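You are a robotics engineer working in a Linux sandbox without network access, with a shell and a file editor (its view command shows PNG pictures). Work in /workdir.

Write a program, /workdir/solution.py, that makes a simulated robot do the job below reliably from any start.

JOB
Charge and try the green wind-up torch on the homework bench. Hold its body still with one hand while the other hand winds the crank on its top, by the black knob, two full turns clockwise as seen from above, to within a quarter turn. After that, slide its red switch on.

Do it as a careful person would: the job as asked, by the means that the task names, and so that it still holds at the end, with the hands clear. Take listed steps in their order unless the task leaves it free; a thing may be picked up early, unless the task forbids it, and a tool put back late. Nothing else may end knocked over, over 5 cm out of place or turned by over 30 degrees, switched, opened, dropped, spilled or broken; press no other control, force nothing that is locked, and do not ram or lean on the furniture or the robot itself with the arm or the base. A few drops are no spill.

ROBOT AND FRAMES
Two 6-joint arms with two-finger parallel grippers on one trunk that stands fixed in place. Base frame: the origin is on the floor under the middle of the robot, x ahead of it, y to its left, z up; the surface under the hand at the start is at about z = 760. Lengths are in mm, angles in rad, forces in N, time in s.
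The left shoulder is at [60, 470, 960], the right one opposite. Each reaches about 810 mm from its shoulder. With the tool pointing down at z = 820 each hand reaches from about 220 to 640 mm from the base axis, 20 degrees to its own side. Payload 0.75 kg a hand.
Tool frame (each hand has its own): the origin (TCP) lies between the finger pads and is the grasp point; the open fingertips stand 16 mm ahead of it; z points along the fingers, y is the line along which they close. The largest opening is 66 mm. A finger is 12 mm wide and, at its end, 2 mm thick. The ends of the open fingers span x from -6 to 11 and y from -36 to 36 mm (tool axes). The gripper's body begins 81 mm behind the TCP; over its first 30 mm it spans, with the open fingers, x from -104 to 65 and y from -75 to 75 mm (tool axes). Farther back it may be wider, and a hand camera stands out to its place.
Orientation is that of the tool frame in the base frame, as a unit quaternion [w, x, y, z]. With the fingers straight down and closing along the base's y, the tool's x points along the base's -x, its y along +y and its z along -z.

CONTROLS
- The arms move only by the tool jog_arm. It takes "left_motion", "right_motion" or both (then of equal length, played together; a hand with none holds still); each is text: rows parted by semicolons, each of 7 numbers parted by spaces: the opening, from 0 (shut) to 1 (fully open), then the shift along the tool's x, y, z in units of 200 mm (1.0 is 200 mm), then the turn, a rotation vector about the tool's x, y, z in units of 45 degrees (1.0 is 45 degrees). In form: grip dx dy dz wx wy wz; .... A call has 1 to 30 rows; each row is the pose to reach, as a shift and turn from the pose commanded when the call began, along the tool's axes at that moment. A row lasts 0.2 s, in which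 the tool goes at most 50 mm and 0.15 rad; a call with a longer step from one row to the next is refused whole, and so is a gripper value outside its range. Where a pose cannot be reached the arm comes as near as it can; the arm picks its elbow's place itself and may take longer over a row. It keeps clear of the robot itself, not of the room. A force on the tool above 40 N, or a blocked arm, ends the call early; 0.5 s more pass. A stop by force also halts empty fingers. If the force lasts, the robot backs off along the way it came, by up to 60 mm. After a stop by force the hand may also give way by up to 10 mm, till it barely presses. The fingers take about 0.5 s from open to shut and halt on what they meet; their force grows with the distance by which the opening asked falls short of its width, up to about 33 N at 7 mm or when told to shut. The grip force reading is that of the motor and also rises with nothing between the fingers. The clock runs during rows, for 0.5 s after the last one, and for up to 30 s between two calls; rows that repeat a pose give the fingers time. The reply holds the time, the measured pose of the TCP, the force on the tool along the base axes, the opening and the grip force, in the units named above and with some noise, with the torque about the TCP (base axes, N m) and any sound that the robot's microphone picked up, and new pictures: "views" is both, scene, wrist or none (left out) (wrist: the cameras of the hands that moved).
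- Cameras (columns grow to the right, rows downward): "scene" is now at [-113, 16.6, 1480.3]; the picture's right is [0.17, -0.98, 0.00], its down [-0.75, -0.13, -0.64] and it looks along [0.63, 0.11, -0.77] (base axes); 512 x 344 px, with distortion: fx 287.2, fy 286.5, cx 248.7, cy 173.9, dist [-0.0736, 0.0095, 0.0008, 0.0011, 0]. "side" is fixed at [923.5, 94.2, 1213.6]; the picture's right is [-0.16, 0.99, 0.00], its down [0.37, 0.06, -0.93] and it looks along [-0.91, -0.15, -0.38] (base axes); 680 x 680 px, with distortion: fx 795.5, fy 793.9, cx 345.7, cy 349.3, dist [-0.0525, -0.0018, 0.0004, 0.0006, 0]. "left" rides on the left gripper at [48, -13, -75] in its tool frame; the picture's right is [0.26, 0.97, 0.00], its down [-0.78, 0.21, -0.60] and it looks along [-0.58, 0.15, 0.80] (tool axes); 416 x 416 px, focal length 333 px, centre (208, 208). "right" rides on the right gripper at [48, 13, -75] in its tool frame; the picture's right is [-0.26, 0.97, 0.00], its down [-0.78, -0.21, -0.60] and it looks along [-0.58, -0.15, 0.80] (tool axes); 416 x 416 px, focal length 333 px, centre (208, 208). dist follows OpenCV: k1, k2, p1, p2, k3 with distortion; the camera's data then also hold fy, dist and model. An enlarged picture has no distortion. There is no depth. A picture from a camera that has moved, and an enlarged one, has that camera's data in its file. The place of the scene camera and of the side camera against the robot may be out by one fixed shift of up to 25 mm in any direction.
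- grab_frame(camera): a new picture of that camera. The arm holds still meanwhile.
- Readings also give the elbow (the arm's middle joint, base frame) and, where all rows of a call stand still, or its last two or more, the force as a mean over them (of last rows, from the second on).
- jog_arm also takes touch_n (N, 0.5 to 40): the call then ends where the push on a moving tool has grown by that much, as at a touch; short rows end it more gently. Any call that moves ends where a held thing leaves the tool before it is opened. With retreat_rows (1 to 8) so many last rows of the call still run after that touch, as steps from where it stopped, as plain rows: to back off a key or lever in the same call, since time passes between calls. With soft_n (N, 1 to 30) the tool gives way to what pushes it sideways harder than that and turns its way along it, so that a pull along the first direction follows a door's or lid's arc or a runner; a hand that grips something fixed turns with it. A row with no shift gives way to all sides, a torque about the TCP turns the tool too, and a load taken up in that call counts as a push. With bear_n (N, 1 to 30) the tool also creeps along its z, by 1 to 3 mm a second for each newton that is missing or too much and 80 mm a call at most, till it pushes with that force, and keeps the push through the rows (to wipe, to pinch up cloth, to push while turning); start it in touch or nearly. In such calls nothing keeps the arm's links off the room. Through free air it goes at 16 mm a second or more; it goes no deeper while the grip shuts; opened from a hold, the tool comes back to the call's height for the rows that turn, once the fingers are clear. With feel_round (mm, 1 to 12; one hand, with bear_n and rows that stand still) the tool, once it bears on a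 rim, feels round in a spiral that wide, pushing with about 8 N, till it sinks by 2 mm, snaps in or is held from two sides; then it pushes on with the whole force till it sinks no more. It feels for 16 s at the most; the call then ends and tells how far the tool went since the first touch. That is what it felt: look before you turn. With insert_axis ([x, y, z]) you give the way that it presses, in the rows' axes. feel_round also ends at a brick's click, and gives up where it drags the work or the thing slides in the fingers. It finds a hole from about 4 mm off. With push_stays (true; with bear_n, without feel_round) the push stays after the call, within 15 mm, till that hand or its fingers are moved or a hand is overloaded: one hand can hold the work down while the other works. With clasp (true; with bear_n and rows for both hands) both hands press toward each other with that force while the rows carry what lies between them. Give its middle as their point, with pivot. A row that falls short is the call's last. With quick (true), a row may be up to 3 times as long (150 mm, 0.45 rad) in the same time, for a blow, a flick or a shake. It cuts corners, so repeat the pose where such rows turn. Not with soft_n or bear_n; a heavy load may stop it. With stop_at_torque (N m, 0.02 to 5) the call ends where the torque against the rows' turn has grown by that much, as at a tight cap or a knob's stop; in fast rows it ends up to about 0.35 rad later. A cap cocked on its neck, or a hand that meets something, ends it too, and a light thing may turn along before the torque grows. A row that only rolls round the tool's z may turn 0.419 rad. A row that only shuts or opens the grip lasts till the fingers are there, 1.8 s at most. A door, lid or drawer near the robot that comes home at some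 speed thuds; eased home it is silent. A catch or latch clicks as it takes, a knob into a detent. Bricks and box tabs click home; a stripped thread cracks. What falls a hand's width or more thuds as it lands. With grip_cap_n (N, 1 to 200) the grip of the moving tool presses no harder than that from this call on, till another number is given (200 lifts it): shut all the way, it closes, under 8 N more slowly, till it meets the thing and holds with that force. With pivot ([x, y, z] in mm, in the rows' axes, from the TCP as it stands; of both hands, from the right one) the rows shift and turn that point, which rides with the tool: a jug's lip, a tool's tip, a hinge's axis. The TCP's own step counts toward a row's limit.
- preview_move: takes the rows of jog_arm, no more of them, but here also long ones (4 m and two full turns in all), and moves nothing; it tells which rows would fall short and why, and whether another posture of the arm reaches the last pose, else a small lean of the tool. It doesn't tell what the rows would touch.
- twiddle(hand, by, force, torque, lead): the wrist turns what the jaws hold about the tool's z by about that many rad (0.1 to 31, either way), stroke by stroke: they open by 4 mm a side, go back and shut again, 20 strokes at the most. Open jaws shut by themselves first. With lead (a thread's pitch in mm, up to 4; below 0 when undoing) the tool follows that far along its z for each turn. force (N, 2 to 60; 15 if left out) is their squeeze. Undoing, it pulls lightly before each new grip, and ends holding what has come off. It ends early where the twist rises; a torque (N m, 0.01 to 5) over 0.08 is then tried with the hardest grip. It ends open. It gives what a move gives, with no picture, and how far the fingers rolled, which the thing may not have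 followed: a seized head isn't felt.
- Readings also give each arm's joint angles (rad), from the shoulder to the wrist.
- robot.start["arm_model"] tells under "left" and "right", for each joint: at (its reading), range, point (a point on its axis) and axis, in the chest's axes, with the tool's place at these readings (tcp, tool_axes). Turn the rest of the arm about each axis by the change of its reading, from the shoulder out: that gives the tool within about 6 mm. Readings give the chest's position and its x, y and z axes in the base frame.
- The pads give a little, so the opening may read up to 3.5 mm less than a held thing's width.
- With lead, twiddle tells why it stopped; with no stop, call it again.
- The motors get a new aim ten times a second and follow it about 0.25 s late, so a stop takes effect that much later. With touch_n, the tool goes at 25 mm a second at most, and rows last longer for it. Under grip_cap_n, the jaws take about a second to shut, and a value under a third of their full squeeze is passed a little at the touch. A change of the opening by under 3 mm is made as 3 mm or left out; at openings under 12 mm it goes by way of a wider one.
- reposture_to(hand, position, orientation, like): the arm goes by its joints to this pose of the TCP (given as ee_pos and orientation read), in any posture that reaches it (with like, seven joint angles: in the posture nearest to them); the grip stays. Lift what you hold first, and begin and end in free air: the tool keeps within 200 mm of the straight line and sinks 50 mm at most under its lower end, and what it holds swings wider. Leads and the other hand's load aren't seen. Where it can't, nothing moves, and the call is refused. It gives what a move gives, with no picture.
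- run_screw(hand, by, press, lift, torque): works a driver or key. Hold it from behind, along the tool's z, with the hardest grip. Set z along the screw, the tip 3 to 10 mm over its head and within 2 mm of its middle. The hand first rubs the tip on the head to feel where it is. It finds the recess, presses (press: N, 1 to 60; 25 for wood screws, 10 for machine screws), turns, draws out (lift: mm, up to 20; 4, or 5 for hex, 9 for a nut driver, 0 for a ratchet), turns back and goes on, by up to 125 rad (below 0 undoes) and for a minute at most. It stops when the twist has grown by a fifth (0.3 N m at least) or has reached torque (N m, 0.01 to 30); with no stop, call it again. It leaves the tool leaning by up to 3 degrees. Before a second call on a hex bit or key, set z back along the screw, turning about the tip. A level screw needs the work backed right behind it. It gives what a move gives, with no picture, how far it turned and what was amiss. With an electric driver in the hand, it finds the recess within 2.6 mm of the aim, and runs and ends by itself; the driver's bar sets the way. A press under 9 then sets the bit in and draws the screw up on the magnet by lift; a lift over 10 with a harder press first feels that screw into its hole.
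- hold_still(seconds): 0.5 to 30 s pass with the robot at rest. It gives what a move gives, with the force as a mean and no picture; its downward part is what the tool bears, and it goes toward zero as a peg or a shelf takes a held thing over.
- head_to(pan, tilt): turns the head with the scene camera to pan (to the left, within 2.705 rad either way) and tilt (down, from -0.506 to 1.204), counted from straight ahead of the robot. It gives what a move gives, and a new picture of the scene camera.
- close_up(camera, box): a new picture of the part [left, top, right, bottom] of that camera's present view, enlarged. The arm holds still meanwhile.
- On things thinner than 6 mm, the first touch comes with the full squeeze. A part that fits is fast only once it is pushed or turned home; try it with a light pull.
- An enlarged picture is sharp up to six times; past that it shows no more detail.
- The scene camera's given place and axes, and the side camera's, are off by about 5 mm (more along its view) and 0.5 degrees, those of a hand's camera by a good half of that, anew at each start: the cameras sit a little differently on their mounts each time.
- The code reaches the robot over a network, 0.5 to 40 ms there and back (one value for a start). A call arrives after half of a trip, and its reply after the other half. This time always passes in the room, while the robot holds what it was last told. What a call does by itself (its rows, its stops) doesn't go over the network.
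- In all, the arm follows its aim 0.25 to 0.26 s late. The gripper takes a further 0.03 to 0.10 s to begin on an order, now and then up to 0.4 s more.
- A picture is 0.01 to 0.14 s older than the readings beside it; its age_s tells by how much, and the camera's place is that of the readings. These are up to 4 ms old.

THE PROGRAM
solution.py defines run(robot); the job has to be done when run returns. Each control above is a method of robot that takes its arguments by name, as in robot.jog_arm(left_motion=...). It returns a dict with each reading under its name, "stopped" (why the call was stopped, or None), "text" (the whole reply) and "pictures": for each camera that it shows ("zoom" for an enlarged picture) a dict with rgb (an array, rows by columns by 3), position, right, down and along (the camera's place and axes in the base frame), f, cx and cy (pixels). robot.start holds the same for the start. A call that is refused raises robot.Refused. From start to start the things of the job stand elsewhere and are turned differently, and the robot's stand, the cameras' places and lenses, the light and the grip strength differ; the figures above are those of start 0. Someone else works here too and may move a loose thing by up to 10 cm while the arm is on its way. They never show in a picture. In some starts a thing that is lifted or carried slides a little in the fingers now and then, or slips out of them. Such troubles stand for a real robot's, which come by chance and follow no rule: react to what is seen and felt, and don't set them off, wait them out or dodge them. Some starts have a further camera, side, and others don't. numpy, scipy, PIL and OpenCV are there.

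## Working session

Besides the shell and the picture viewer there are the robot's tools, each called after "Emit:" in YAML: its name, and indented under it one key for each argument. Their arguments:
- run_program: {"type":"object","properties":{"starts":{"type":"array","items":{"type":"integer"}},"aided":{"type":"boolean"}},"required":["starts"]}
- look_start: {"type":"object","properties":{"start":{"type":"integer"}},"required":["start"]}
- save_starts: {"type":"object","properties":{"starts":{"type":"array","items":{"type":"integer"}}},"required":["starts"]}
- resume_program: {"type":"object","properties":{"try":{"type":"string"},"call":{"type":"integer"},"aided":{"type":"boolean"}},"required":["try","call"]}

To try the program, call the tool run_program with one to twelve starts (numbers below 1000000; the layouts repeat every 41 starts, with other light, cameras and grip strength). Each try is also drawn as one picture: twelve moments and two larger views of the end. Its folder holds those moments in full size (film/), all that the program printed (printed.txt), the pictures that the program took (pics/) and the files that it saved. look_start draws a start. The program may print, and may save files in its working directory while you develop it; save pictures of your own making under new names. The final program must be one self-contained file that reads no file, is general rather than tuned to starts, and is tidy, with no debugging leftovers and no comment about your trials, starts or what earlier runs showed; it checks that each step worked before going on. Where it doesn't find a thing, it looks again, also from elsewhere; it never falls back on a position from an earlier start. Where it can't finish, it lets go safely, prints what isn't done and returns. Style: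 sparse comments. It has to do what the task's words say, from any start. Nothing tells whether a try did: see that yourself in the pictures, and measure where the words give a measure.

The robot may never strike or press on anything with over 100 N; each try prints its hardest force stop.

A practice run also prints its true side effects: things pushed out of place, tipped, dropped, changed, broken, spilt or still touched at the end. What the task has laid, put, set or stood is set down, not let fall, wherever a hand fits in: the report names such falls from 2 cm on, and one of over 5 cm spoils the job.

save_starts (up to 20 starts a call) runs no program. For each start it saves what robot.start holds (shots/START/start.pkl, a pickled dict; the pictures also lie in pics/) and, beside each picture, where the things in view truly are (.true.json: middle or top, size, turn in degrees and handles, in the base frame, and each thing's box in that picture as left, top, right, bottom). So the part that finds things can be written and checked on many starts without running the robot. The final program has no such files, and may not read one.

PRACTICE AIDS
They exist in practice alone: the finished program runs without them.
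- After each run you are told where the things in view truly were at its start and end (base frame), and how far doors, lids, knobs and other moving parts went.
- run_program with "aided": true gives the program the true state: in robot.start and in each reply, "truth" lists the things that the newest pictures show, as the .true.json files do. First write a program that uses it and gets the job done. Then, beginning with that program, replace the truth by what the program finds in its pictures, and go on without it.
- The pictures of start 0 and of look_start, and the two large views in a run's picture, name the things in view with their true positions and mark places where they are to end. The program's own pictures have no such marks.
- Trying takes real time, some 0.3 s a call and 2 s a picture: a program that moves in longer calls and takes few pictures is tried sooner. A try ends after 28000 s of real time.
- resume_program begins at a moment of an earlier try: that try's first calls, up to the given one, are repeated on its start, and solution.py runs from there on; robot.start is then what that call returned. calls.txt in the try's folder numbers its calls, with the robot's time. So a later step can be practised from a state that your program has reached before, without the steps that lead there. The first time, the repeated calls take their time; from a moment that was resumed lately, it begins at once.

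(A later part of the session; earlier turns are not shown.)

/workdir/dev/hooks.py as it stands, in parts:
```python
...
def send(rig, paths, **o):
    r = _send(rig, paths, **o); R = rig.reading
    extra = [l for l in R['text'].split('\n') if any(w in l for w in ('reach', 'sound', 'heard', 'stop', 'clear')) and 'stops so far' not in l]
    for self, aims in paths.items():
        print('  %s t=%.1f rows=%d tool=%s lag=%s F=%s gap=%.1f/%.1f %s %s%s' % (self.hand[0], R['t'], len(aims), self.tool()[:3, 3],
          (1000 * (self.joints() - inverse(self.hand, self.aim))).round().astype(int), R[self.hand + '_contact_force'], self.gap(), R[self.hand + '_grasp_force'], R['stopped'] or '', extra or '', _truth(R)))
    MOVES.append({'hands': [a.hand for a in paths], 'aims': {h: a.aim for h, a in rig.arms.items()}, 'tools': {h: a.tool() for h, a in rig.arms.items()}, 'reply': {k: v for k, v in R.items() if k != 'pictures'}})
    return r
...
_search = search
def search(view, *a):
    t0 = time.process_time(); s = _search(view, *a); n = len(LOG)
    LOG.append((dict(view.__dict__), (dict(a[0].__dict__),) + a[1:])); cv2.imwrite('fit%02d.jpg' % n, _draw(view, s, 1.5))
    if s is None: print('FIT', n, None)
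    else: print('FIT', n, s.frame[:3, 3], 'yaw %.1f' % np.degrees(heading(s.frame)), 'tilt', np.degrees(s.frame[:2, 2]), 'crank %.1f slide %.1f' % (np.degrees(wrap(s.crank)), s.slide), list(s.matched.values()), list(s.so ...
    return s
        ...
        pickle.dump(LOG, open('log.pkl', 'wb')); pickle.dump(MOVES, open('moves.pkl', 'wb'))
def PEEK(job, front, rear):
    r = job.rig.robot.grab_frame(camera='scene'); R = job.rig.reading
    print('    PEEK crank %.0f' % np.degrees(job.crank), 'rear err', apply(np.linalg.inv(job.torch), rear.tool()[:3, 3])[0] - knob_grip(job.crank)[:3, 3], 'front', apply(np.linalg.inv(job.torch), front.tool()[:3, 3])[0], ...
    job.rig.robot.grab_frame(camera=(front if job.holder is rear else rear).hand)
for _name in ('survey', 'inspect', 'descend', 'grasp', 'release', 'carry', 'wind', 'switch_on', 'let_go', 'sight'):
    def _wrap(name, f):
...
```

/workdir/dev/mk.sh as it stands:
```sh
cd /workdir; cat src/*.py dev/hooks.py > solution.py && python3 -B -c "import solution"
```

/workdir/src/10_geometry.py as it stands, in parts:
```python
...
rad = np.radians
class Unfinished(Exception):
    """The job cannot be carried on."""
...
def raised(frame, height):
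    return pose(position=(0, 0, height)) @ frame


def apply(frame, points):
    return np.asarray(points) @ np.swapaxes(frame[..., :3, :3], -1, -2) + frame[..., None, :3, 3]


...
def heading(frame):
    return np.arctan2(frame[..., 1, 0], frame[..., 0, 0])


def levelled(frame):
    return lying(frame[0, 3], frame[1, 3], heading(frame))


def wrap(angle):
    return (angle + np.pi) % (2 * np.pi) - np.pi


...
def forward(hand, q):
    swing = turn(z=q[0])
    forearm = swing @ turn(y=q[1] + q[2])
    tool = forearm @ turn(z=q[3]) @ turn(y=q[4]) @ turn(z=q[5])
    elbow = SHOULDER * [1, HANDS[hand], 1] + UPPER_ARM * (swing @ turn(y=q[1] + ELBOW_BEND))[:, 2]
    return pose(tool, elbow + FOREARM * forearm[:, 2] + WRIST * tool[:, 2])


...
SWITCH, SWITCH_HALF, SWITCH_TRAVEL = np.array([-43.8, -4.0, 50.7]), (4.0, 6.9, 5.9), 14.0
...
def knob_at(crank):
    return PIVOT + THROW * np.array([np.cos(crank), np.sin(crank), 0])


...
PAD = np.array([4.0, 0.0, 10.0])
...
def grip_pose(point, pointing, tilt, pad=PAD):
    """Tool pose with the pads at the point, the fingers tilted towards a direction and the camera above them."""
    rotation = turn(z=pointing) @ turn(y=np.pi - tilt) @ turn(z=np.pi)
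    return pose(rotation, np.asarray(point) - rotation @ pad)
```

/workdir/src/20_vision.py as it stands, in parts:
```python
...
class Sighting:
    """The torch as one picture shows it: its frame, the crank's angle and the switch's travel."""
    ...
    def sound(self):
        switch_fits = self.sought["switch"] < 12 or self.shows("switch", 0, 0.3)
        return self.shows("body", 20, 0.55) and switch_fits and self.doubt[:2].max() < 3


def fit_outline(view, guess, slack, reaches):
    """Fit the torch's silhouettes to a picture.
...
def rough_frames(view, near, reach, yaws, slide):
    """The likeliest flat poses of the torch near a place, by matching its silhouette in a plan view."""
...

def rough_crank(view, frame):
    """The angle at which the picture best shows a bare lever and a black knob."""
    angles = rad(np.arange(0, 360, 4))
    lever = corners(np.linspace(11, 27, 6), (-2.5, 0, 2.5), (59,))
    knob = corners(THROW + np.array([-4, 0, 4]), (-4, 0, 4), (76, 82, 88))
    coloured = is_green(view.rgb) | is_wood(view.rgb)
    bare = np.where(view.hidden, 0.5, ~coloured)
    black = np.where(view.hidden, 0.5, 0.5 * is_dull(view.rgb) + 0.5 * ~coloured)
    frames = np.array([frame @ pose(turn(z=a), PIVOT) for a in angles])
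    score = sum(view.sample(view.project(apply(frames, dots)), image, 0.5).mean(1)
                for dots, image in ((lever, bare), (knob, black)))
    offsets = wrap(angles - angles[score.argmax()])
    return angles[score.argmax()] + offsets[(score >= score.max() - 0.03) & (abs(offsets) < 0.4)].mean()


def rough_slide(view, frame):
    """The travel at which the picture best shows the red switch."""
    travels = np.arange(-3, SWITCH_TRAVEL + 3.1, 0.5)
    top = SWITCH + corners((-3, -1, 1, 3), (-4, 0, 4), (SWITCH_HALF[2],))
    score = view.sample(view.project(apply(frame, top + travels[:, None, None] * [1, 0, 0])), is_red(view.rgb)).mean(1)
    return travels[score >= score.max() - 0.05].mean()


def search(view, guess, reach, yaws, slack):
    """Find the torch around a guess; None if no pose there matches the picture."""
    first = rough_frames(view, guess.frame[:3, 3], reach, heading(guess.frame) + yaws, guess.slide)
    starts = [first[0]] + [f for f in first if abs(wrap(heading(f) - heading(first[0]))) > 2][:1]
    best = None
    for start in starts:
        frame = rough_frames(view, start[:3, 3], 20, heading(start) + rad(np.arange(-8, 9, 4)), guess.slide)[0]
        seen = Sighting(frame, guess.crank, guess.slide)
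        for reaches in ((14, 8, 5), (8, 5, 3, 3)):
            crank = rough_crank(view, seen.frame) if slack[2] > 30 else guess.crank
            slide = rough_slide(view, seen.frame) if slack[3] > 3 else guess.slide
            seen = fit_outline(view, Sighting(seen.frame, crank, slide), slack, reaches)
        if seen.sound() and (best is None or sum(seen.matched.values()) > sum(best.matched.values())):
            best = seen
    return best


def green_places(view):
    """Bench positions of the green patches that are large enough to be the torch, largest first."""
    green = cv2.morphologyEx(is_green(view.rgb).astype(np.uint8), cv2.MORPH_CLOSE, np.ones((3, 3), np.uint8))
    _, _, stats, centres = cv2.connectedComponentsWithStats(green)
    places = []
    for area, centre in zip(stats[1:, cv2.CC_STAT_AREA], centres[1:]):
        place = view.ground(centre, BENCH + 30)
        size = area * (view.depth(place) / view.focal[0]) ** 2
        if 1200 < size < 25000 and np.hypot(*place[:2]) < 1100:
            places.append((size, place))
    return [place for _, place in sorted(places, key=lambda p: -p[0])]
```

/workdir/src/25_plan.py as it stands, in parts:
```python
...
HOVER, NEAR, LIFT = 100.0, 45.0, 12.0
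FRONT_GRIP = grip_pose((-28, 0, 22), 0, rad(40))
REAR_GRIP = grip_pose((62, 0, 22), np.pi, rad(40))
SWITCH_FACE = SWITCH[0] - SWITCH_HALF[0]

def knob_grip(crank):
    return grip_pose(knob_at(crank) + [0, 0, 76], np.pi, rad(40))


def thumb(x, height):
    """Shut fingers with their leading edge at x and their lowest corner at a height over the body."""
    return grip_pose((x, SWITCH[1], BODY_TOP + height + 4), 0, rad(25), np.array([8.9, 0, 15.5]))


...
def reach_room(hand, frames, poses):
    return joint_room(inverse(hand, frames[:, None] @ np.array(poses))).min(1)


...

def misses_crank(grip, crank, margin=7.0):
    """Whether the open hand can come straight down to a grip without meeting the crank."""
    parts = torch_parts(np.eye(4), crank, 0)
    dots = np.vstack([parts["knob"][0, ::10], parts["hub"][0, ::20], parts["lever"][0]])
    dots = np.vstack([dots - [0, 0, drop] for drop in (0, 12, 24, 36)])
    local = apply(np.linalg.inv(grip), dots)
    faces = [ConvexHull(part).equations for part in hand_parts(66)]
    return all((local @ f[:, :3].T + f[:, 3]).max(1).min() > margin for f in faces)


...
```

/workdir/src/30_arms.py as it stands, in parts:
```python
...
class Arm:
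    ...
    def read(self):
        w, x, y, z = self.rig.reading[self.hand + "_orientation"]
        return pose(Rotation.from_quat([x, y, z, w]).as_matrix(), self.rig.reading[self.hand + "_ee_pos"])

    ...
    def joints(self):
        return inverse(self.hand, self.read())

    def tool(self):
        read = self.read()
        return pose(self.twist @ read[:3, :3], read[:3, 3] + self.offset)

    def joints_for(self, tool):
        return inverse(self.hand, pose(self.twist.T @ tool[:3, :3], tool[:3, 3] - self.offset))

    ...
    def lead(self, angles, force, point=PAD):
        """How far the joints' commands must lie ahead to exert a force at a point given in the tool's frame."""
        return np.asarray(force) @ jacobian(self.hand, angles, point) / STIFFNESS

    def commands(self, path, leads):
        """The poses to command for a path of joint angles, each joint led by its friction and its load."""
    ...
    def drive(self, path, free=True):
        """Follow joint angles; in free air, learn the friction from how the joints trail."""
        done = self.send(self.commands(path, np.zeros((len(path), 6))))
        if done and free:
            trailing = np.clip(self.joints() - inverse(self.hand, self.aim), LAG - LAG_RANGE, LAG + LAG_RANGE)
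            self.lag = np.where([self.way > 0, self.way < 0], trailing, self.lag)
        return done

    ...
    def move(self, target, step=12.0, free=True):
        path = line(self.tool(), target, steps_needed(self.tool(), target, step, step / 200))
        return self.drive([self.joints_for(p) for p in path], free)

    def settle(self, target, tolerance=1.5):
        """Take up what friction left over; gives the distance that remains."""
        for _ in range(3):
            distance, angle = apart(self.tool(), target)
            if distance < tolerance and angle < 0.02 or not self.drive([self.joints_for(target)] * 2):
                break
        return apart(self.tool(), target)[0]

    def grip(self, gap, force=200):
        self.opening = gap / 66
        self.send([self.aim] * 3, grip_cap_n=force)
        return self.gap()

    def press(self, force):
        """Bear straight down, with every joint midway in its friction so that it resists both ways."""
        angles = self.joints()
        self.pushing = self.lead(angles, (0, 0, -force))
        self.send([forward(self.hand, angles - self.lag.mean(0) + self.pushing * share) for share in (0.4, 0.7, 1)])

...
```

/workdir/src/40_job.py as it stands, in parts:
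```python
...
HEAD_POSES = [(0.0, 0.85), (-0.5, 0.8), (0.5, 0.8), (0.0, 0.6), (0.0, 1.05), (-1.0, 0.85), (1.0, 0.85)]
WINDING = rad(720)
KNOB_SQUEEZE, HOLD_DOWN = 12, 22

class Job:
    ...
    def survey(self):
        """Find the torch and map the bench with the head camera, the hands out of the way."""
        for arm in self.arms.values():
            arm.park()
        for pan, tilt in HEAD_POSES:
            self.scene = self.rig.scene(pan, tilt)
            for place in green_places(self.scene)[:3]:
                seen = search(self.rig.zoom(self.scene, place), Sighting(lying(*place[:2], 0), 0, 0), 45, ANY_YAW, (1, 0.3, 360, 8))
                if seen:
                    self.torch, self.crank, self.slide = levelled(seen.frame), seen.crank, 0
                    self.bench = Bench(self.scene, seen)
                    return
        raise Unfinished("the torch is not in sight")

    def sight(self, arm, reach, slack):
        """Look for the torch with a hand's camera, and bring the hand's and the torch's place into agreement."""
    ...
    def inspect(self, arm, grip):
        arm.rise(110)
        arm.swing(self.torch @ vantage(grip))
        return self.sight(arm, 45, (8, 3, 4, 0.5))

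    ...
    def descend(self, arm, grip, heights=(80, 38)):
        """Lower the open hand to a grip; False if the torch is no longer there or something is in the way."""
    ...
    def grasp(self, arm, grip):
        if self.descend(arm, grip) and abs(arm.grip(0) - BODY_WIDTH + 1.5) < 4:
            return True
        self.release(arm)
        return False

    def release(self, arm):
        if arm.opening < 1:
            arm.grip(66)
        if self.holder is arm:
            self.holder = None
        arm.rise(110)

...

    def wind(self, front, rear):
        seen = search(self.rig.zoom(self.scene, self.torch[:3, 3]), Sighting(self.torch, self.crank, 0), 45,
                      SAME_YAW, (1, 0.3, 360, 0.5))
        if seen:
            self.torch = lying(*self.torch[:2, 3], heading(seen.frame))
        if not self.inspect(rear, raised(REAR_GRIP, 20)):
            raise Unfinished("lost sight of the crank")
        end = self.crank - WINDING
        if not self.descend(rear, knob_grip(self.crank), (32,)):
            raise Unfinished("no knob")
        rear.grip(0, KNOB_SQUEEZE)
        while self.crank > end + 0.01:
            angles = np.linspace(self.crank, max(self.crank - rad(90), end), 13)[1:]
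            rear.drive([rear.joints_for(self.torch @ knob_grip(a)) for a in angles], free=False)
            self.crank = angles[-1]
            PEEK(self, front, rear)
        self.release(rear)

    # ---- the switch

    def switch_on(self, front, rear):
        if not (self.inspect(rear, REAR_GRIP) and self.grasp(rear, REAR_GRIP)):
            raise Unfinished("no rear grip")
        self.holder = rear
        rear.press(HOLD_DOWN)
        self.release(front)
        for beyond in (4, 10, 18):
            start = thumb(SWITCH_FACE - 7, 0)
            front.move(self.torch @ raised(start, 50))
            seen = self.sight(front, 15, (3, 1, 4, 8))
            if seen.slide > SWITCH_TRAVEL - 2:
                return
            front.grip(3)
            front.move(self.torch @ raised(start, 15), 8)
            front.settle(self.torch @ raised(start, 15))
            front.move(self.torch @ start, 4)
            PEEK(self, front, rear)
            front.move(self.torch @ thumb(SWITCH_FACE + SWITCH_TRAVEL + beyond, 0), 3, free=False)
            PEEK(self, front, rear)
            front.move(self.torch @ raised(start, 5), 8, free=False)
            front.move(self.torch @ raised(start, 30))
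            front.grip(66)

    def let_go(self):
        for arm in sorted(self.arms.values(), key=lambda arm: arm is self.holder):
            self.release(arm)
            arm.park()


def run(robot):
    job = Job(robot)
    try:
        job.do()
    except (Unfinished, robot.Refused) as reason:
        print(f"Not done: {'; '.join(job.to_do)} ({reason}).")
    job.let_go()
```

```bash
cd /workdir; python3 - <<'EOF'
s=open('src/20_vision.py').read()
s=s.replace('''def rough_crank(view, frame):
    """The angle at which the picture best shows a bare lever and a black knob."""
    angles = rad(np.arange(0, 360, 4))
''','''def rough_crank(view, frame, angles):
    """The angle at which the picture best shows a bare lever and a black knob."""
''')
old=s[s.index('def search(view'):s.index('def green_places')]
new='''def search(view, guess, reach, yaws, slack):
    """Find the torch around a guess; None if no pose there matches the picture."""
    first = rough_frames(view, guess.frame[:3, 3], reach, heading(guess.frame) + yaws, guess.slide)
    starts = [first[0]] + [f for f in first if abs(wrap(heading(f) - heading(first[0]))) > 2][:1]
    starts = [rough_frames(view, f[:3, 3], 20, heading(f) + rad(np.arange(-8, 9, 4)), guess.slide)[0] for f in starts]
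    cranks = guess.crank + rad(np.arange(-slack[2], slack[2] + 1, 4))
    best = None
    for frame in starts + [guess.frame]:
        seen = Sighting(frame, guess.crank, guess.slide)
        for reaches in ((14, 8, 5), (8, 5, 3, 3)):
            crank = rough_crank(view, seen.frame, cranks) if slack[2] > 20 else guess.crank
            slide = rough_slide(view, seen.frame) if slack[3] > 3 else guess.slide
            seen = fit_outline(view, Sighting(seen.frame, crank, slide), slack, reaches)
        if seen.sound() and (best is None or sum(seen.matched.values()) > sum(best.matched.values())):
            best = seen
    return best


'''
s=s.replace(old,new)
open('src/20_vision.py','w').write(s)

s=open('src/25_plan.py').read()
s=s.replace('''def knob_grip(crank):
    return grip_pose(knob_at(crank) + [0, 0, 76], np.pi, rad(40))
''','''def knob_grip(crank, yaw=0.0):
    return grip_pose(knob_at(crank) + [0, 0, 76], np.pi + yaw, rad(40), PAD - [1.5, 0, 1.3])
''')
s=s.replace("FRONT_GRIP = grip_pose((-28, 0, 22)","FRONT_GRIP = grip_pose((-36, 0, 22)")
s=s.replace('''def misses_crank(''','''def plan_stroke(hand, torch, crank, most):
    """Hand poses for a long stroke that the arm has room for. The knob doesn't spin, so the hand turns with it."""
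    strokes = []
    for length in np.minimum(rad([20, 30, 40, 50, 60]), most):
        for first in np.arange(length - rad(35), rad(35.1), rad(5)):
            poses = [knob_grip(crank - gone, first - gone) for gone in np.linspace(0, length, 7)]
            room = reach_room(hand, torch[None], poses)[0]
            strokes.append((length + 10 * min(room, 0.12) + room - 0.1 * abs(first - length / 2), length, poses))
    return max(strokes, key=lambda stroke: stroke[0])[1:]


def misses_crank(''')
open('src/25_plan.py','w').write(s)

s=open('src/40_job.py').read()
s=s.replace("(1, 0.3, 360, 8)","(1, 0.3, 180, 8)")
old=s[s.index('    def wind(self'):s.index('    # ---- the switch')]
new='''    def wind(self, front, rear):
        if not self.inspect(rear, raised(REAR_GRIP, 20)):
            raise Unfinished("lost sight of the crank")
        end = self.crank - WINDING
        length, poses = plan_stroke(rear.hand, self.torch, self.crank, WINDING)
        if not self.descend(rear, poses[0], (32,)):
            raise Unfinished("no knob")
        for _ in range(60):
            rear.grip(0)
            rear.drive([rear.joints_for(self.torch @ p) for p in poses[1:]], free=False)
            self.crank -= length
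            PEEK(self, front, rear)
            rear.grip(50)
            length, poses = plan_stroke(rear.hand, self.torch, self.crank, rad(60))
            rear.move(self.torch @ raised(poses[0], 3), 25)
            self.sight(rear, 12, (3, 1, 40, 0.5))
            if self.crank < end + rad(8):
                break
            length, poses = plan_stroke(rear.hand, self.torch, self.crank, self.crank - end)
            rear.move(self.torch @ poses[0], 25)
            rear.settle(self.torch @ poses[0], 2)
        self.release(rear)

'''
s=s.replace(old,new).replace("WINDING = rad(720)","WINDING = rad(728)").replace("KNOB_SQUEEZE, HOLD_DOWN = 12, 22","HOLD_DOWN = 20")
old=s[s.index('    def switch_on(self'):s.index('    def let_go')]
new='''    def switch_on(self, front, rear):
        if not (self.inspect(rear, REAR_GRIP) and self.grasp(rear, REAR_GRIP)):
            raise Unfinished("no rear grip")
        self.holder = rear
        rear.press(HOLD_DOWN)
        self.release(front)
        for attempt in range(3):
            start = thumb(SWITCH_FACE - 7, 0)
            front.move(self.torch @ raised(start, 50))
            seen = self.sight(front, 15, (3, 1, 4, 8))
            if seen.slide > SWITCH_TRAVEL - 2:
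                return
            front.grip(3)
            front.move(self.torch @ raised(start, 15), 8)
            front.settle(self.torch @ raised(start, 15))
            front.move(self.torch @ start, 4)
            PEEK(self, front, rear)
            self.push(front, rear)
            front.move(self.torch @ raised(start, 5), 8, free=False)
            front.move(self.torch @ raised(start, 30))
            front.grip(66)

    def push(self, front, rear):
        stance, down, home = rear.joints() - rear.lag.mean(0), rear.pushing.copy(), rear.tool()
        held = np.linalg.inv(home) @ self.torch
        for force in (0, 3, 6, 9, 12, 15, 18, 21, 24):
            torch = levelled(rear.tool() @ held)
            at = (np.linalg.inv(torch) @ front.tool())[0, 3] - thumb(0, 0)[0, 3]
            print('    PUSH', force, at - SWITCH_FACE, (np.linalg.inv(torch) @ front.tool())[:3, 3] - thumb(at, 0)[:3, 3], rear.tool()[:3, 3] - home[:3, 3])
            if at > SWITCH_FACE + SWITCH_TRAVEL + 6:
                break
            push = force * torch[:3, 0]
            path = [front.joints_for(torch @ thumb(at + step, 0)) for step in (3, 6)]
            hold = forward(rear.hand, stance + down + rear.lead(stance, -push, apply(held, SWITCH)[0]))
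            if not self.rig.send({front: front.commands(path, [front.lead(q, push) for q in path]), rear: [hold] * 2}):
                break
        PEEK(self, front, rear)
        path = [front.joints_for(torch @ thumb(at - step, 0)) for step in (3, 6)]
        self.rig.send({front: front.commands(path, np.zeros((2, 6))), rear: [forward(rear.hand, stance + down)] * 2})

'''
s=s.replace(old,new)
open('src/40_job.py','w').write(s)
s=open('dev/hooks.py').read()
old=s[s.index('def PEEK'):s.index('for _name in')]
new='''def PEEK(job, front, rear):
    job.rig.robot.grab_frame(camera=(front if job.holder is rear else rear).hand) if job.holder is rear else None
    print('    PEEK crank %.0f' % (270 - np.degrees(job.crank)), 'rear', apply(np.linalg.inv(job.torch), rear.tool()[:3, 3])[0], 'front', apply(np.linalg.inv(job.torch), front.tool()[:3, 3])[0], job.rig.reading[job.holder.hand + '_contact_force'])
'''
s=s.replace(old,new)
open('dev/hooks.py','w').write(s)
EOF
sh dev/mk.sh
```

```text
(no output)
```

Emit:
run_program:
  starts: [1]
  aided: true

```text
start 1: the program ran to its end; ended at 233 s after 162 calls; force stops 1, the hardest at 40 N; side effects: none; picture: runs/015_start1/film.png
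truly, at the start (base frame, mm): wind-up torch middle [436.0, 60.0, 782.0], turned 81.0 degrees; torch crank middle [465.0, 94.0, 823.0], turned to 0.0 degrees (shut 0.0, open 360.0); wind-up torch switch middle [433.0, 16.0, 811.0], slid to 0.0 (shut 0.0, open 14.0); battery tester key middle [555.0, 323.0, 779.0], slid to -0.0 (shut 0.0, open 2.0); reading award middle [380.0, -350.0, 760.0], its own corners [[310.0, -458.0, 760.0], [458.0, -452.0, 760.0], [450.0, -243.0, 760.0], [302.0, -248.0, 760.0]], 100% lying open; rubber stamp middle [565.0, -190.0, 794.0], turned -85.0 degrees; sums worksheet middle [630.0, 150.0, 760.0], its own corners [[525.0, 224.0, 760.0], [525.0, 76.0, 760.0], [735.0, 76.0, 760.0], [735.0, 224.0, 760.0]], 100% lying open; battery tester middle [575.0, 355.0, 775.0], turned -90.0 degrees
truly, at the end (base frame, mm): wind-up torch middle [412.0, 104.0, 782.0], turned 78.0 degrees; torch crank middle [443.0, 137.0, 823.0], turned to 720.3 degrees (shut 0.0, open 360.0); wind-up torch switch middle [410.0, 74.0, 811.0], slid to 14.0 (shut 0.0, open 14.0); reading award middle [380.0, -350.0, 760.0], its own corners [[310.0, -458.0, 760.0], [458.0, -452.0, 760.0], [450.0, -243.0, 760.0], [302.0, -248.0, 760.0]], 100% lying open; battery tester key middle [555.0, 323.0, 779.0], slid to -0.0 (shut 0.0, open 2.0); calculator plus key middle [558.0, 478.0, 776.0], slid to -0.0 (shut 0.0, open 2.0); big pink eraser middle [565.0, -485.0, 769.0], turned -82.0 degrees; battery tester middle [575.0, 355.0, 775.0], turned -90.0 degrees; calculator equals key middle [557.0, 504.0, 776.0], slid to -0.0 (shut 0.0, open 2.0); calculator zero key middle [556.0, 530.0, 776.0], slid to -0.0 (shut 0.0, open 2.0); calculator minus key middle [584.0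, 479.0, 776.0], slid to -0.0 (shut 0.0, open 2.0); calculator clear key middle [554.0, 556.0, 776.0], slid to -0.0 (shut 0.0, open 2.0); calculator three key middle [583.0, 505.0, 776.0], slid to -0.0 (shut 0.0, open 2.0); hundreds rod bottom bead middle [545.0, -605.0, 781.0], slid to -0.0 (shut 0.0, open 23.0)
truly, parts that move: torch crank turns from 0 (shut) to 360 (open) degrees: 0 at the start, -0.9 to 720.3 on the way, 720.3 at the end; wind-up torch switch slides from 0 (shut) to 14 (open) mm: 0 at the start, 0 to 14 on the way, 14 at the end; battery tester key slides from 0 (shut) to 2 (open) mm: -0 at the start, -0 to -0 on the way, -0 at the end; calculator plus key slides from 0 (shut) to 2 (open) mm: -0 at the start, -0 to -0 on the way, -0 at the end; calculator equals key slides from 0 (shut) to 2 (open) mm: -0 at the start, -0 to -0 on the way, -0 at the end; calculator zero key slides from 0 (shut) to 2 (open) mm: -0 at the start, -0 to -0 on the way, -0 at the end; calculator minus key slides from 0 (shut) to 2 (open) mm: -0 at the start, -0 to -0 on the way, -0 at the end; calculator clear key slides from 0 (shut) to 2 (open) mm: -0 at the start, -0 to -0 on the way, -0 at the end
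d its limit at 40 N (the readings are from after the stop); the commanded pose is now the measured one'] T [413.0, 104.0, 782.0] yaw 77.0 tilt 0 crank 720.3 sw 14.0
    PEEK crank 1080 rear [73.3  0.1 25.3] front [-47.3 -10.4  64.7] [-2.3, 3.3, 0.5]
  r t=213.4 rows=2 tool=[413.1  49.  824.8] lag=[  4  31 -13  -6   6   9] F=[16.6, 20.5, -5.4] gap=3.9/0.1   T [413.0, 104.0, 782.0] yaw 77.0 tilt 0 crank 720.3 sw 14.0
  l t=213.4 rows=2 tool=[434.2 177.1 785.2] lag=[  2 -39 -11 -32   8  10] F=[12.9, -4.2, 17.9] gap=54.7/24.8   T [413.0, 104.0, 782.0] yaw 77.0 tilt 0 crank 720.3 sw 14.0
  r t=214.3 rows=2 tool=[409.7  37.2 829.5] lag=[  5  31 -12  -5   8   7] F=[14.2, 19.0, -5.1] gap=3.9/0.1   T [413.0, 104.0, 782.0] yaw 77.0 tilt 0 crank 720.3 sw 14.0
  r t=215.2 rows=2 tool=[410.3  35.5 851.7] lag=[  4  26  12  -5 -11   5] F=[2.0, 2.7, -7.4] gap=3.9/0.1   T [413.0, 104.0, 782.0] yaw 77.0 tilt 0 crank 720.3 sw 14.0
  r t=216.7 rows=3 tool=[410.2  35.9 853.6] lag=[ 2 26  6  1 -2 -1] F=[-2.0, -2.3, -8.2] gap=65.8/0.1   T [413.0, 104.0, 782.0] yaw 77.0 tilt 0 crank 720.3 sw 14.0
  r t=217.6 rows=2 tool=[408.3  36.  868.9] lag=[  3  24  18  -3 -16   5] F=[-1.2, -0.7, -9.2] gap=65.8/0.0   T [413.0, 104.0, 782.0] yaw 77.0 tilt 0 crank 720.3 sw 14.0
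FIT 28 [420.6 108.1 761.2] yaw 77.8 tilt [-0.2 -1.3] crank -89.6 slide 14.8 [52, 18, 36, 0, 0] [52, 27, 37, 0, 0] [0.1 0.1 0.5 0.4 0.6 0.2 4.  0.3] 0.2s
    corr right [2.7 6.5 0.3] [-3.3 -1.2  0.3]
>> let_go
>> release right
  r t=219.0 rows=2 tool=[406.5  36.1 892. ] lag=[ 3 23 13 -1 -8  0] F=[-0.4, -1.4, -8.4] gap=65.8/0.0   T [413.0, 104.0, 782.0] yaw 77.0 tilt 0 crank 720.3 sw 14.0
  r t=224.3 rows=24 tool=[ 295.1 -382.7 1082.4] lag=[-18  -3   7  20  -8 -12] F=[11.4, 5.1, 4.4] gap=65.8/0.0   T [413.0, 104.0, 782.0] yaw 77.0 tilt 0 crank 720.3 sw 14.0
>> release left
  l t=225.6 rows=3 tool=[430.6 180.8 777.8] lag=[  1 -30  -3 -18   0  18] F=[3.7, 0.5, 12.6] gap=65.8/0.0   T [413.0, 104.0, 782.0] yaw 77.0 tilt 0 crank 720.3 sw 14.0
  l t=227.5 rows=7 tool=[429.2 180.9 871. ] lag=[ 0 25 15 -6 -6  9] F=[-1.3, -0.5, -9.0] gap=65.8/0.1   T [412.0, 104.0, 782.0] yaw 78.0 tilt 0 crank 720.3 sw 14.0
  l t=228.5 rows=2 tool=[429.2 180.5 890.2] lag=[-1 25 14 -6 -6  7] F=[-1.8, 0.2, -9.2] gap=65.8/0.0   T [412.0, 104.0, 782.0] yaw 78.0 tilt 0 crank 720.3 sw 14.0
  l t=233.0 rows=15 tool=[ 296.2  382.7 1082.9] lag=[ 1  0  3 -6 -8 -6] F=[11.7, -4.0, 4.8] gap=65.8/0.1   T [412.0, 104.0, 782.0] yaw 78.0 tilt 0 crank 720.3 sw 14.0
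```

```bash
cd /workdir; cut -c1-200 $(ls -d runs/* | tail -1)/printed.txt | sed -n '/>> wind/,$p' | head -75
```

```text
>> wind right left
>> inspect left [71.5 -0.  47.1]/-180/40
  l t=40.8 rows=14 tool=[436.6 195.7 907.5] lag=[  3 -10   9  -3  10   4] F=[-13.8, 6.1, 1.6] gap=66.0/0.1   T [410.0, 106.0, 782.0] yaw 79.0 tilt 0 crank -0.0 sw 0.0
FIT 8 [400.4 108.9 748.5] yaw 76.1 tilt [ 0.9 -0.9] crank -90.7 slide -0.2 [63, 8, 0, 18, 14] [66, 8, 0, 33, 14] [0.3 0.1 0.6 0.3 0.7 0.1 1.6 0.4] 0.2s
    corr left [13.4  0.1 10.5] [-0.9 -0.9  1.8]
>> descend left [ 44.9 -31.8  81.1]/-155/40
  l t=42.9 rows=7 tool=[459.6 143.1 873.6] lag=[  4 -12  -4  -4  11   5] F=[3.4, -0.5, 5.1] gap=66.0/0.1   T [410.0, 106.0, 782.0] yaw 79.0 tilt 0 crank -0.0 sw 0.0
FIT 9 [419.  102.3 763.1] yaw 78.0 tilt [-0.2  0.4] crank -92.3 slide -0.4 [52, 25, 26, 35, 15] [58, 25, 26, 36, 17] [0.1 0.1 0.2 0.1 0.2 0.1 0.7 0.2] 0.2s
    corr left [13.9  2.3  7.6] [-0.5 -0.7  1.6]
  l t=44.0 rows=2 tool=[458.  141.9 870.4] lag=[ 0 16 -1 -3  8  2] F=[5.7, -2.8, -2.8] gap=66.0/0.1   T [410.0, 106.0, 782.0] yaw 79.0 tilt 0 crank -0.0 sw 0.0
  l t=45.0 rows=2 tool=[457.9 141.5 871.1] lag=[ 1 19 10 -4 -4  2] F=[3.5, -1.4, -6.8] gap=66.0/0.1   T [410.0, 106.0, 782.0] yaw 79.0 tilt 0 crank -0.0 sw -0.0
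  l t=45.9 rows=2 tool=[457.2 141.3 871.5] lag=[-3 22  9  2  2 -5] F=[-3.7, 0.7, -6.3] gap=66.0/0.1   T [410.0, 106.0, 782.0] yaw 79.0 tilt 0 crank -0.0 sw -0.0
  l t=47.2 rows=4 tool=[460.3 143.6 841. ] lag=[ -2 -13  -1  -5   3   0] F=[2.8, -1.0, 5.4] gap=66.0/0.1   T [410.0, 106.0, 782.0] yaw 79.0 tilt 0 crank -0.0 sw 0.0
  l t=49.1 rows=3 tool=[459.8 143.1 840. ] lag=[ -3 -11  -3  -3   4   1] F=[-1.8, 0.3, 5.4] gap=14.7/25.1   T [411.0, 106.0, 783.0] yaw 78.0 tilt 0 crank -0.9 sw -0.0
  l t=52.1 rows=6 tool=[452.3 121.3 838.6] lag=[ 19  -8   4   0  -8 -10] F=[-13.2, 12.0, 1.7] gap=15.0/24.9   T [411.0, 106.0, 782.0] yaw 78.0 tilt 0 crank 48.9 sw 0.0
    PEEK crank 422 rear [ 22.5 -29.2  78.6] front [-46.2   1.5  25.1] [2.2, 3.2, 22.1]
  l t=53.4 rows=3 tool=[445.  115.  839.4] lag=[ 2 -8  2 -3  0 -2] F=[-5.0, 3.7, 3.0] gap=49.9/0.2   T [411.0, 106.0, 782.0] yaw 78.0 tilt 0 crank 49.1 sw 0.0
  l t=55.8 rows=9 tool=[435.9 117.  842.5] lag=[ 3 29 -9  6 10  1] F=[13.6, -7.7, -8.0] gap=49.9/0.2   T [411.0, 105.0, 782.0] yaw 78.0 tilt 0 crank 49.1 sw 0.0
FIT 10 [419.1 104.2 762.4] yaw 77.1 tilt [-0.5 -0.3] crank -139.9 slide -0.1 [83, 30, 31, 43, 21] [83, 31, 36, 49, 28] [0.1 0.1 0.1 0.2 0.1 0.1 0.4 0.1] 0.4s
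    corr left [14.2  4.1  5. ] [-0.8 -0.2  2.3]
  l t=56.9 rows=1 tool=[441.  118.6 840.7] lag=[ -3 -12   8  -5   3   0] F=[-14.3, 7.6, 3.3] gap=49.9/0.1   T [411.0, 105.0, 782.0] yaw 78.0 tilt 0 crank 49.1 sw 0.0
  l t=58.2 rows=3 tool=[441.  118.4 840.7] lag=[ -2 -10   5  -2   9   2] F=[-12.4, 4.6, 2.9] gap=15.0/24.9   T [411.0, 105.0, 782.0] yaw 78.0 tilt 0 crank 52.5 sw 0.0
  l t=61.2 rows=6 tool=[420.1 120.8 839.7] lag=[ 14 -10   7  -7 -10 -16] F=[-12.7, 11.2, 2.9] gap=14.7/25.4   T [410.0, 105.0, 782.0] yaw 78.0 tilt 0 crank 102.0 sw 0.0
    PEEK crank 470 rear [15.3  2.1 79.7] front [-46.3   1.4  25. ] [-0.9, 0.1, 22.8]
  l t=62.5 rows=3 tool=[415.  117.5 839.9] lag=[ 3 -5  0 -6  5  0] F=[-17.3, 12.0, 2.3] gap=49.7/0.1   T [410.0, 105.0, 782.0] yaw 78.0 tilt 0 crank 102.3 sw 0.0
  l t=64.8 rows=9 tool=[407.9 120.4 844.7] lag=[  3  29 -14  15  11  -3] F=[14.2, -8.2, -6.9] gap=49.7/0.1   T [410.0, 105.0, 782.0] yaw 78.0 tilt 0 crank 102.3 sw -0.0
FIT 11 [419.7 104.8 760.4] yaw 77.7 tilt [-0.7  0.1] crank 167.9 slide 0.0 [60, 28, 19, 42, 21] [60, 31, 22, 46, 29] [0.1 0.1 0.1 0.3 0.1 0.1 0.5 0.1] 0.4s
    corr left [14.5  4.5  4.8] [-0.7  0.6  2.5]
  l t=65.9 rows=1 tool=[410.9 117.2 843.1] lag=[ -3 -18  12   7   1 -15] F=[-10.2, 8.4, 5.1] gap=49.7/0.1   T [410.0, 105.0, 782.0] yaw 78.0 tilt 0 crank 102.3 sw -0.0
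  l t=66.8 rows=2 tool=[410.8 118.2 839.8] lag=[ -5 -15  10   2   2 -14] F=[-12.8, 7.5, 2.6] gap=49.7/0.0   T [410.0, 105.0, 782.0] yaw 78.0 tilt 0 crank 102.3 sw -0.0
  l t=68.2 rows=3 tool=[410.9 118.  839.6] lag=[ -6 -15  10  -1   0  -8] F=[-11.4, 9.2, 7.7] gap=14.7/25.1   T [411.0, 105.0, 782.0] yaw 78.0 tilt 0 crank 104.3 sw 0.0
  l t=71.1 rows=6 tool=[401.  144.  838.5] lag=[  8  -8   8  -8 -10 -12] F=[-13.5, 9.9, 2.7] gap=14.7/25.0   T [411.0, 105.0, 782.0] yaw 78.0 tilt 0 crank 152.7 sw -0.0
    PEEK crank 522 rear [33.9 25.7 78.5] front [-46.4   1.3  24.9] [0.2, 0.7, 22.3]
  l t=72.4 rows=3 tool=[398.7 142.7 839. ] lag=[ 4 -3  0 -7  5 -1] F=[-14.8, 8.8, 2.4] gap=49.9/0.0   T [410.0, 105.0, 782.0] yaw 78.0 tilt 0 crank 152.7 sw -0.0
  l t=74.7 rows=9 tool=[387.5 147.7 844.5] lag=[ 5 25 -7  3 12  7] F=[11.7, -7.2, -8.3] gap=49.9/0.1   T [410.0, 105.0, 782.0] yaw 78.0 tilt 0 crank 152.7 sw 0.0
FIT 12 [419.  105.9 760. ] yaw 78.0 tilt [-0.3 -0.3] crank 118.1 slide 0.0 [47, 0, 0, 33, 21] [54, 0, 0, 52, 21] [0.3 0.2 0.5 0.3 0.5 0.2 1.1 0.5] 0.3s
    corr left [15.   4.6  4.8] [-1.   0.8  2.3]
  l t=75.8 rows=1 tool=[391.1 140.2 839.6] lag=[  2 -12  12 -10   7  12] F=[-9.3, 9.7, 5.1] gap=49.9/0.0   T [410.0, 105.0, 782.0] yaw 78.0 tilt 0 crank 152.7 sw -0.0
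  l t=77.3 rows=3 tool=[392.3 140.1 839. ] lag=[ 3 -9  7 -1  5 -1] F=[-13.0, 10.8, 7.2] gap=14.7/24.6   T [410.0, 105.0, 782.0] yaw 78.0 tilt 0 crank 152.7 sw -0.0
  l t=80.2 rows=6 tool=[406.9 173.8 837.8] lag=[  3  -6  14  -6   0 -13] F=[-19.5, 10.5, 1.4] gap=15.0/25.0   T [410.0, 105.0, 782.0] yaw 78.0 tilt 0 crank 202.1 sw 0.0
    PEEK crank 572 rear [64.3 26.2 77.8] front [-46.5   1.5  24.7] [2.7, 3.0, 22.9]
  l t=81.5 rows=3 tool=[408.6 172.9 838.9] lag=[ 2 -5  4 -2  3 -3] F=[-13.6, 7.6, 2.5] gap=49.9/0.1   T [410.0, 105.0, 782.0] yaw 78.0 tilt 0 crank 202.1 sw 0.0
  l t=84.1 rows=9 tool=[400.4 173.9 845.1] lag=[  4  25 -10   1  14   6] F=[12.4, -5.8, -9.0] gap=49.9/0.0   T [410.0, 105.0, 782.0] yaw 78.0 tilt 0 crank 202.1 sw 0.0
FIT 13 [418.2 104.2 759.8] yaw 77.5 tilt [0.2 0.1] crank 67.8 slide 0.0 [56, 0, 0, 42, 23] [56, 0, 0, 45, 23] [0.1 0.1 0.4 0.2 0.4 0.2 0.8 0.5] 0.4s
    corr left [15.   5.6  5.1] [-0.9  0.6  2.7]
  l t=85.2 rows=1 tool=[397.1 171.6 841.5] lag=[  4 -17  -6   4   6  -5] F=[3.7, -0.4, 5.6] gap=49.9/0.0   T [410.0, 105.0, 782.0] yaw 78.0 tilt 0 crank 202.1 sw 0.0
  l t=86.7 rows=3 tool=[396.6 171.3 841. ] lag=[  3 -16  -4  -2   4  -2] F=[1.6, 1.9, 7.2] gap=15.0/25.3   T [410.0, 105.0, 782.0] yaw 78.0 tilt 0 crank 202.0 sw 0.0
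  l t=89.6 rows=6 tool=[434.9 186.9 839.3] lag=[  9 -15  16  -3   6 -10] F=[-22.0, 15.8, 7.9] gap=15.0/24.7   T [413.0, 103.0, 782.0] yaw 76.0 tilt 0 crank 246.2 sw 0.0
    PEEK crank 622 rear [83.   1.6 79.3] front [-47.9  -0.9  24.1] [1.7, 1.6, 24.0]
  l t=90.9 rows=3 tool=[434.3 183.1 838.1] lag=[ 1 -9  7 -4  6 -9] F=[-15.1, 8.6, 3.4] gap=49.9/0.1   T [413.0, 103.0, 782.0] yaw 76.0 tilt 0 crank 246.4 sw 0.0
  l t=93.5 rows=9 tool=[427.4 183.4 843.8] lag=[  3  29  -7 -11  12  19] F=[14.0, -5.1, -7.6] gap=49.9/0.0   T [413.0, 103.0, 782.0] yaw 76.0 tilt 0 crank 246.4 sw -0.0
FIT 14 [421.8 102.7 759.9] yaw 75.9 tilt [0.2 0.5] crank 23.4 slide 0.0 [66, 0, 0, 43, 8] [66, 0, 0, 46, 13] [0.1 0.1 0.4 0.6 0.3 0.2 1.2 0.5] 0.3s
    corr left [9.2 7.8 5.9] [-0.4  0.4  4.6]
  l t=94.6 rows=1 tool=[418.4 183.1 839.1] lag=[ -2 -11   9  -9  -4   4] F=[-11.1, 4.9, 4.1] gap=49.9/0.0   T [413.0, 103.0, 782.0] yaw 76.0 tilt 0 crank 246.4 sw 0.0
  l t=95.5 rows=2 tool=[417.7 184.9 841.4] lag=[ -2  30  -7 -11   6   6] F=[13.9, -5.9, -7.4] gap=49.9/0.0   T [413.0, 103.0, 782.0] yaw 76.0 tilt 0 crank 246.4 sw 0.0
  l t=96.9 rows=3 tool=[417.4 185.3 841.4] lag=[ -1  29  -6 -11   7   9] F=[9.6, -8.3, -3.8] gap=15.0/25.0   T [413.0, 103.0, 782.0] yaw 76.0 tilt 0 crank 244.0 sw 0.0
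  l t=99.8 rows=6 tool=[461.3 177.8 840.3] lag=[ 14 -12  12   1  10  -3] F=[-24.1, 17.4, 7.1] gap=14.7/25.3   T [416.0, 101.0, 782.0] yaw 75.0 tilt 0 crank 297.6 sw 0.0
    PEEK crank 667 rear [ 79.7 -26.1  80.3] front [-49.1  -2.8  22.9] [1.4, -1.1, 22.9]
  l t=101.1 rows=3 tool=[459.4 170.5 838.9] lag=[ 0  0 -6 -3 13 -3] F=[-20.0, 9.7, 3.3] gap=49.9/0.1   T [416.0, 101.0, 782.0] yaw 75.0 tilt 0 crank 297.8 sw 0.0
  l t=103.6 rows=10 tool=[451.7 173.8 843.9] lag=[  5  32 -13   4  18   5] F=[15.1, -6.1, -7.6] gap=49.9/0.0   T [416.0, 101.0, 782.0] yaw 75.0 tilt 0 crank 297.8 sw 0.0
FIT 15 [420.6 103.  759.6] yaw 77.1 tilt [0.2 0.1] crank -28.6 slide -0.1 [64, 15, 0, 44, 8] [64, 16, 0, 46, 12] [0.1 0.1 0.3 0.4 0.2 0.1 0.8 0.4] 0.4s
    corr left [ 6.3 10.5  6.5] [-0.4  0.2  5.4]
  l t=104.7 rows=1 tool=[445.8 177.1 839.9] lag=[ -4 -14  -3  -8  -2   7] F=[2.7, -1.6, 5.0] gap=49.9/0.1   T [416.0, 101.0, 782.0] yaw 75.0 tilt 0 crank 297.8 sw 0.0
  l t=105.6 rows=2 tool=[446.7 177.  839.1] lag=[-2 -8  8 -9  6  6] F=[-13.4, 5.9, 3.0] gap=49.9/0.0   T [416.0, 101.0, 782.0] yaw 75.0 tilt 0 crank 297.8 sw 0.0
  l t=106.5 rows=2 tool=[451.3 176.6 843.8] lag=[  4  27   9 -19   2  14] F=[7.2, -1.9, -7.4] gap=49.9/0.0   T [416.0, 101.0, 782.0] yaw 75.0 tilt 0 crank 297.8 sw 0.0
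  l t=107.5 rows=2 tool=[448.9 175.4 842.7] lag=[  2 -10   8 -14   0  11] F=[-5.5, 3.1, 4.5] gap=49.9/0.0   T [416.0, 101.0, 782.0] yaw 75.0 tilt 0 crank 297.8 sw 0.0
  l t=108.8 rows=3 tool=[448.9 175.  842.8] lag=[  2 -10   7 -16   1  11] F=[-5.4, 4.3, 7.3] gap=15.0/25.1   T [416.0, 101.0, 782.0] yaw 75.0 tilt 0 crank 298.4 sw 0.0
  l t=111.7 rows=6 tool=[467.7 147.8 840.9] lag=[ 13 -16  18  -5   2  -7] F=[-23.0, 16.0, 5.2] gap=15.0/25.0   T [416.0, 101.0, 782.0] yaw 75.0 tilt 0 crank 354.7 sw 0.0
    PEEK crank 719 rear [ 51.7 -38.7  80.9] front [-49.1  -2.7  22.8] [1.2, -1.2, 22.3]
  l t=113.0 rows=3 tool=[464.6 143.6 839.1] lag=[  2 -10  11  -4   4  -2] F=[-19.3, 11.1, 2.8] gap=49.9/0.0   T [416.0, 101.0, 782.0] yaw 75.0 tilt 0 crank 355.0 sw 0.0
  l t=115.1 rows=8 tool=[459.3 143.3 842.5] lag=[  4  33 -10   3  11   2] F=[16.0, -7.8, -7.6] gap=49.9/0.0   T [416.0, 101.0, 782.0] yaw 75.0 tilt 0 crank 355.0 sw 0.0
FIT 16 [416.8 106.4 760. ] yaw 78.5 tilt [ 0.8 -0.2] crank -86.8 slide -0.2 [46, 30, 19, 44, 16] [70, 31, 19, 47, 20] [0.1 0.1 0.2 0.1 0.2 0.1 0.6 0.2] 0.4s
    corr left [7.7 9.4 6.9] [-0.7 -0.7  4.7]
  l t=116.2 rows=1 tool=[459.7 144.7 841.6] lag=[ -1  32  -6 -12  11  12] F=[15.5, -8.1, -6.8] gap=49.9/0.2   T [416.0, 101.0, 782.0] yaw 75.0 tilt 0 crank 355.0 sw 0.0
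  l t=117.6 rows=3 tool=[460.  145.3 841.7] lag=[-2 30 -5 -5  7  1] F=[13.1, -7.9, -3.3] gap=14.7/25.5   T [415.0, 101.0, 782.0] yaw 76.0 tilt 0 crank 355.3 sw 0.0
```

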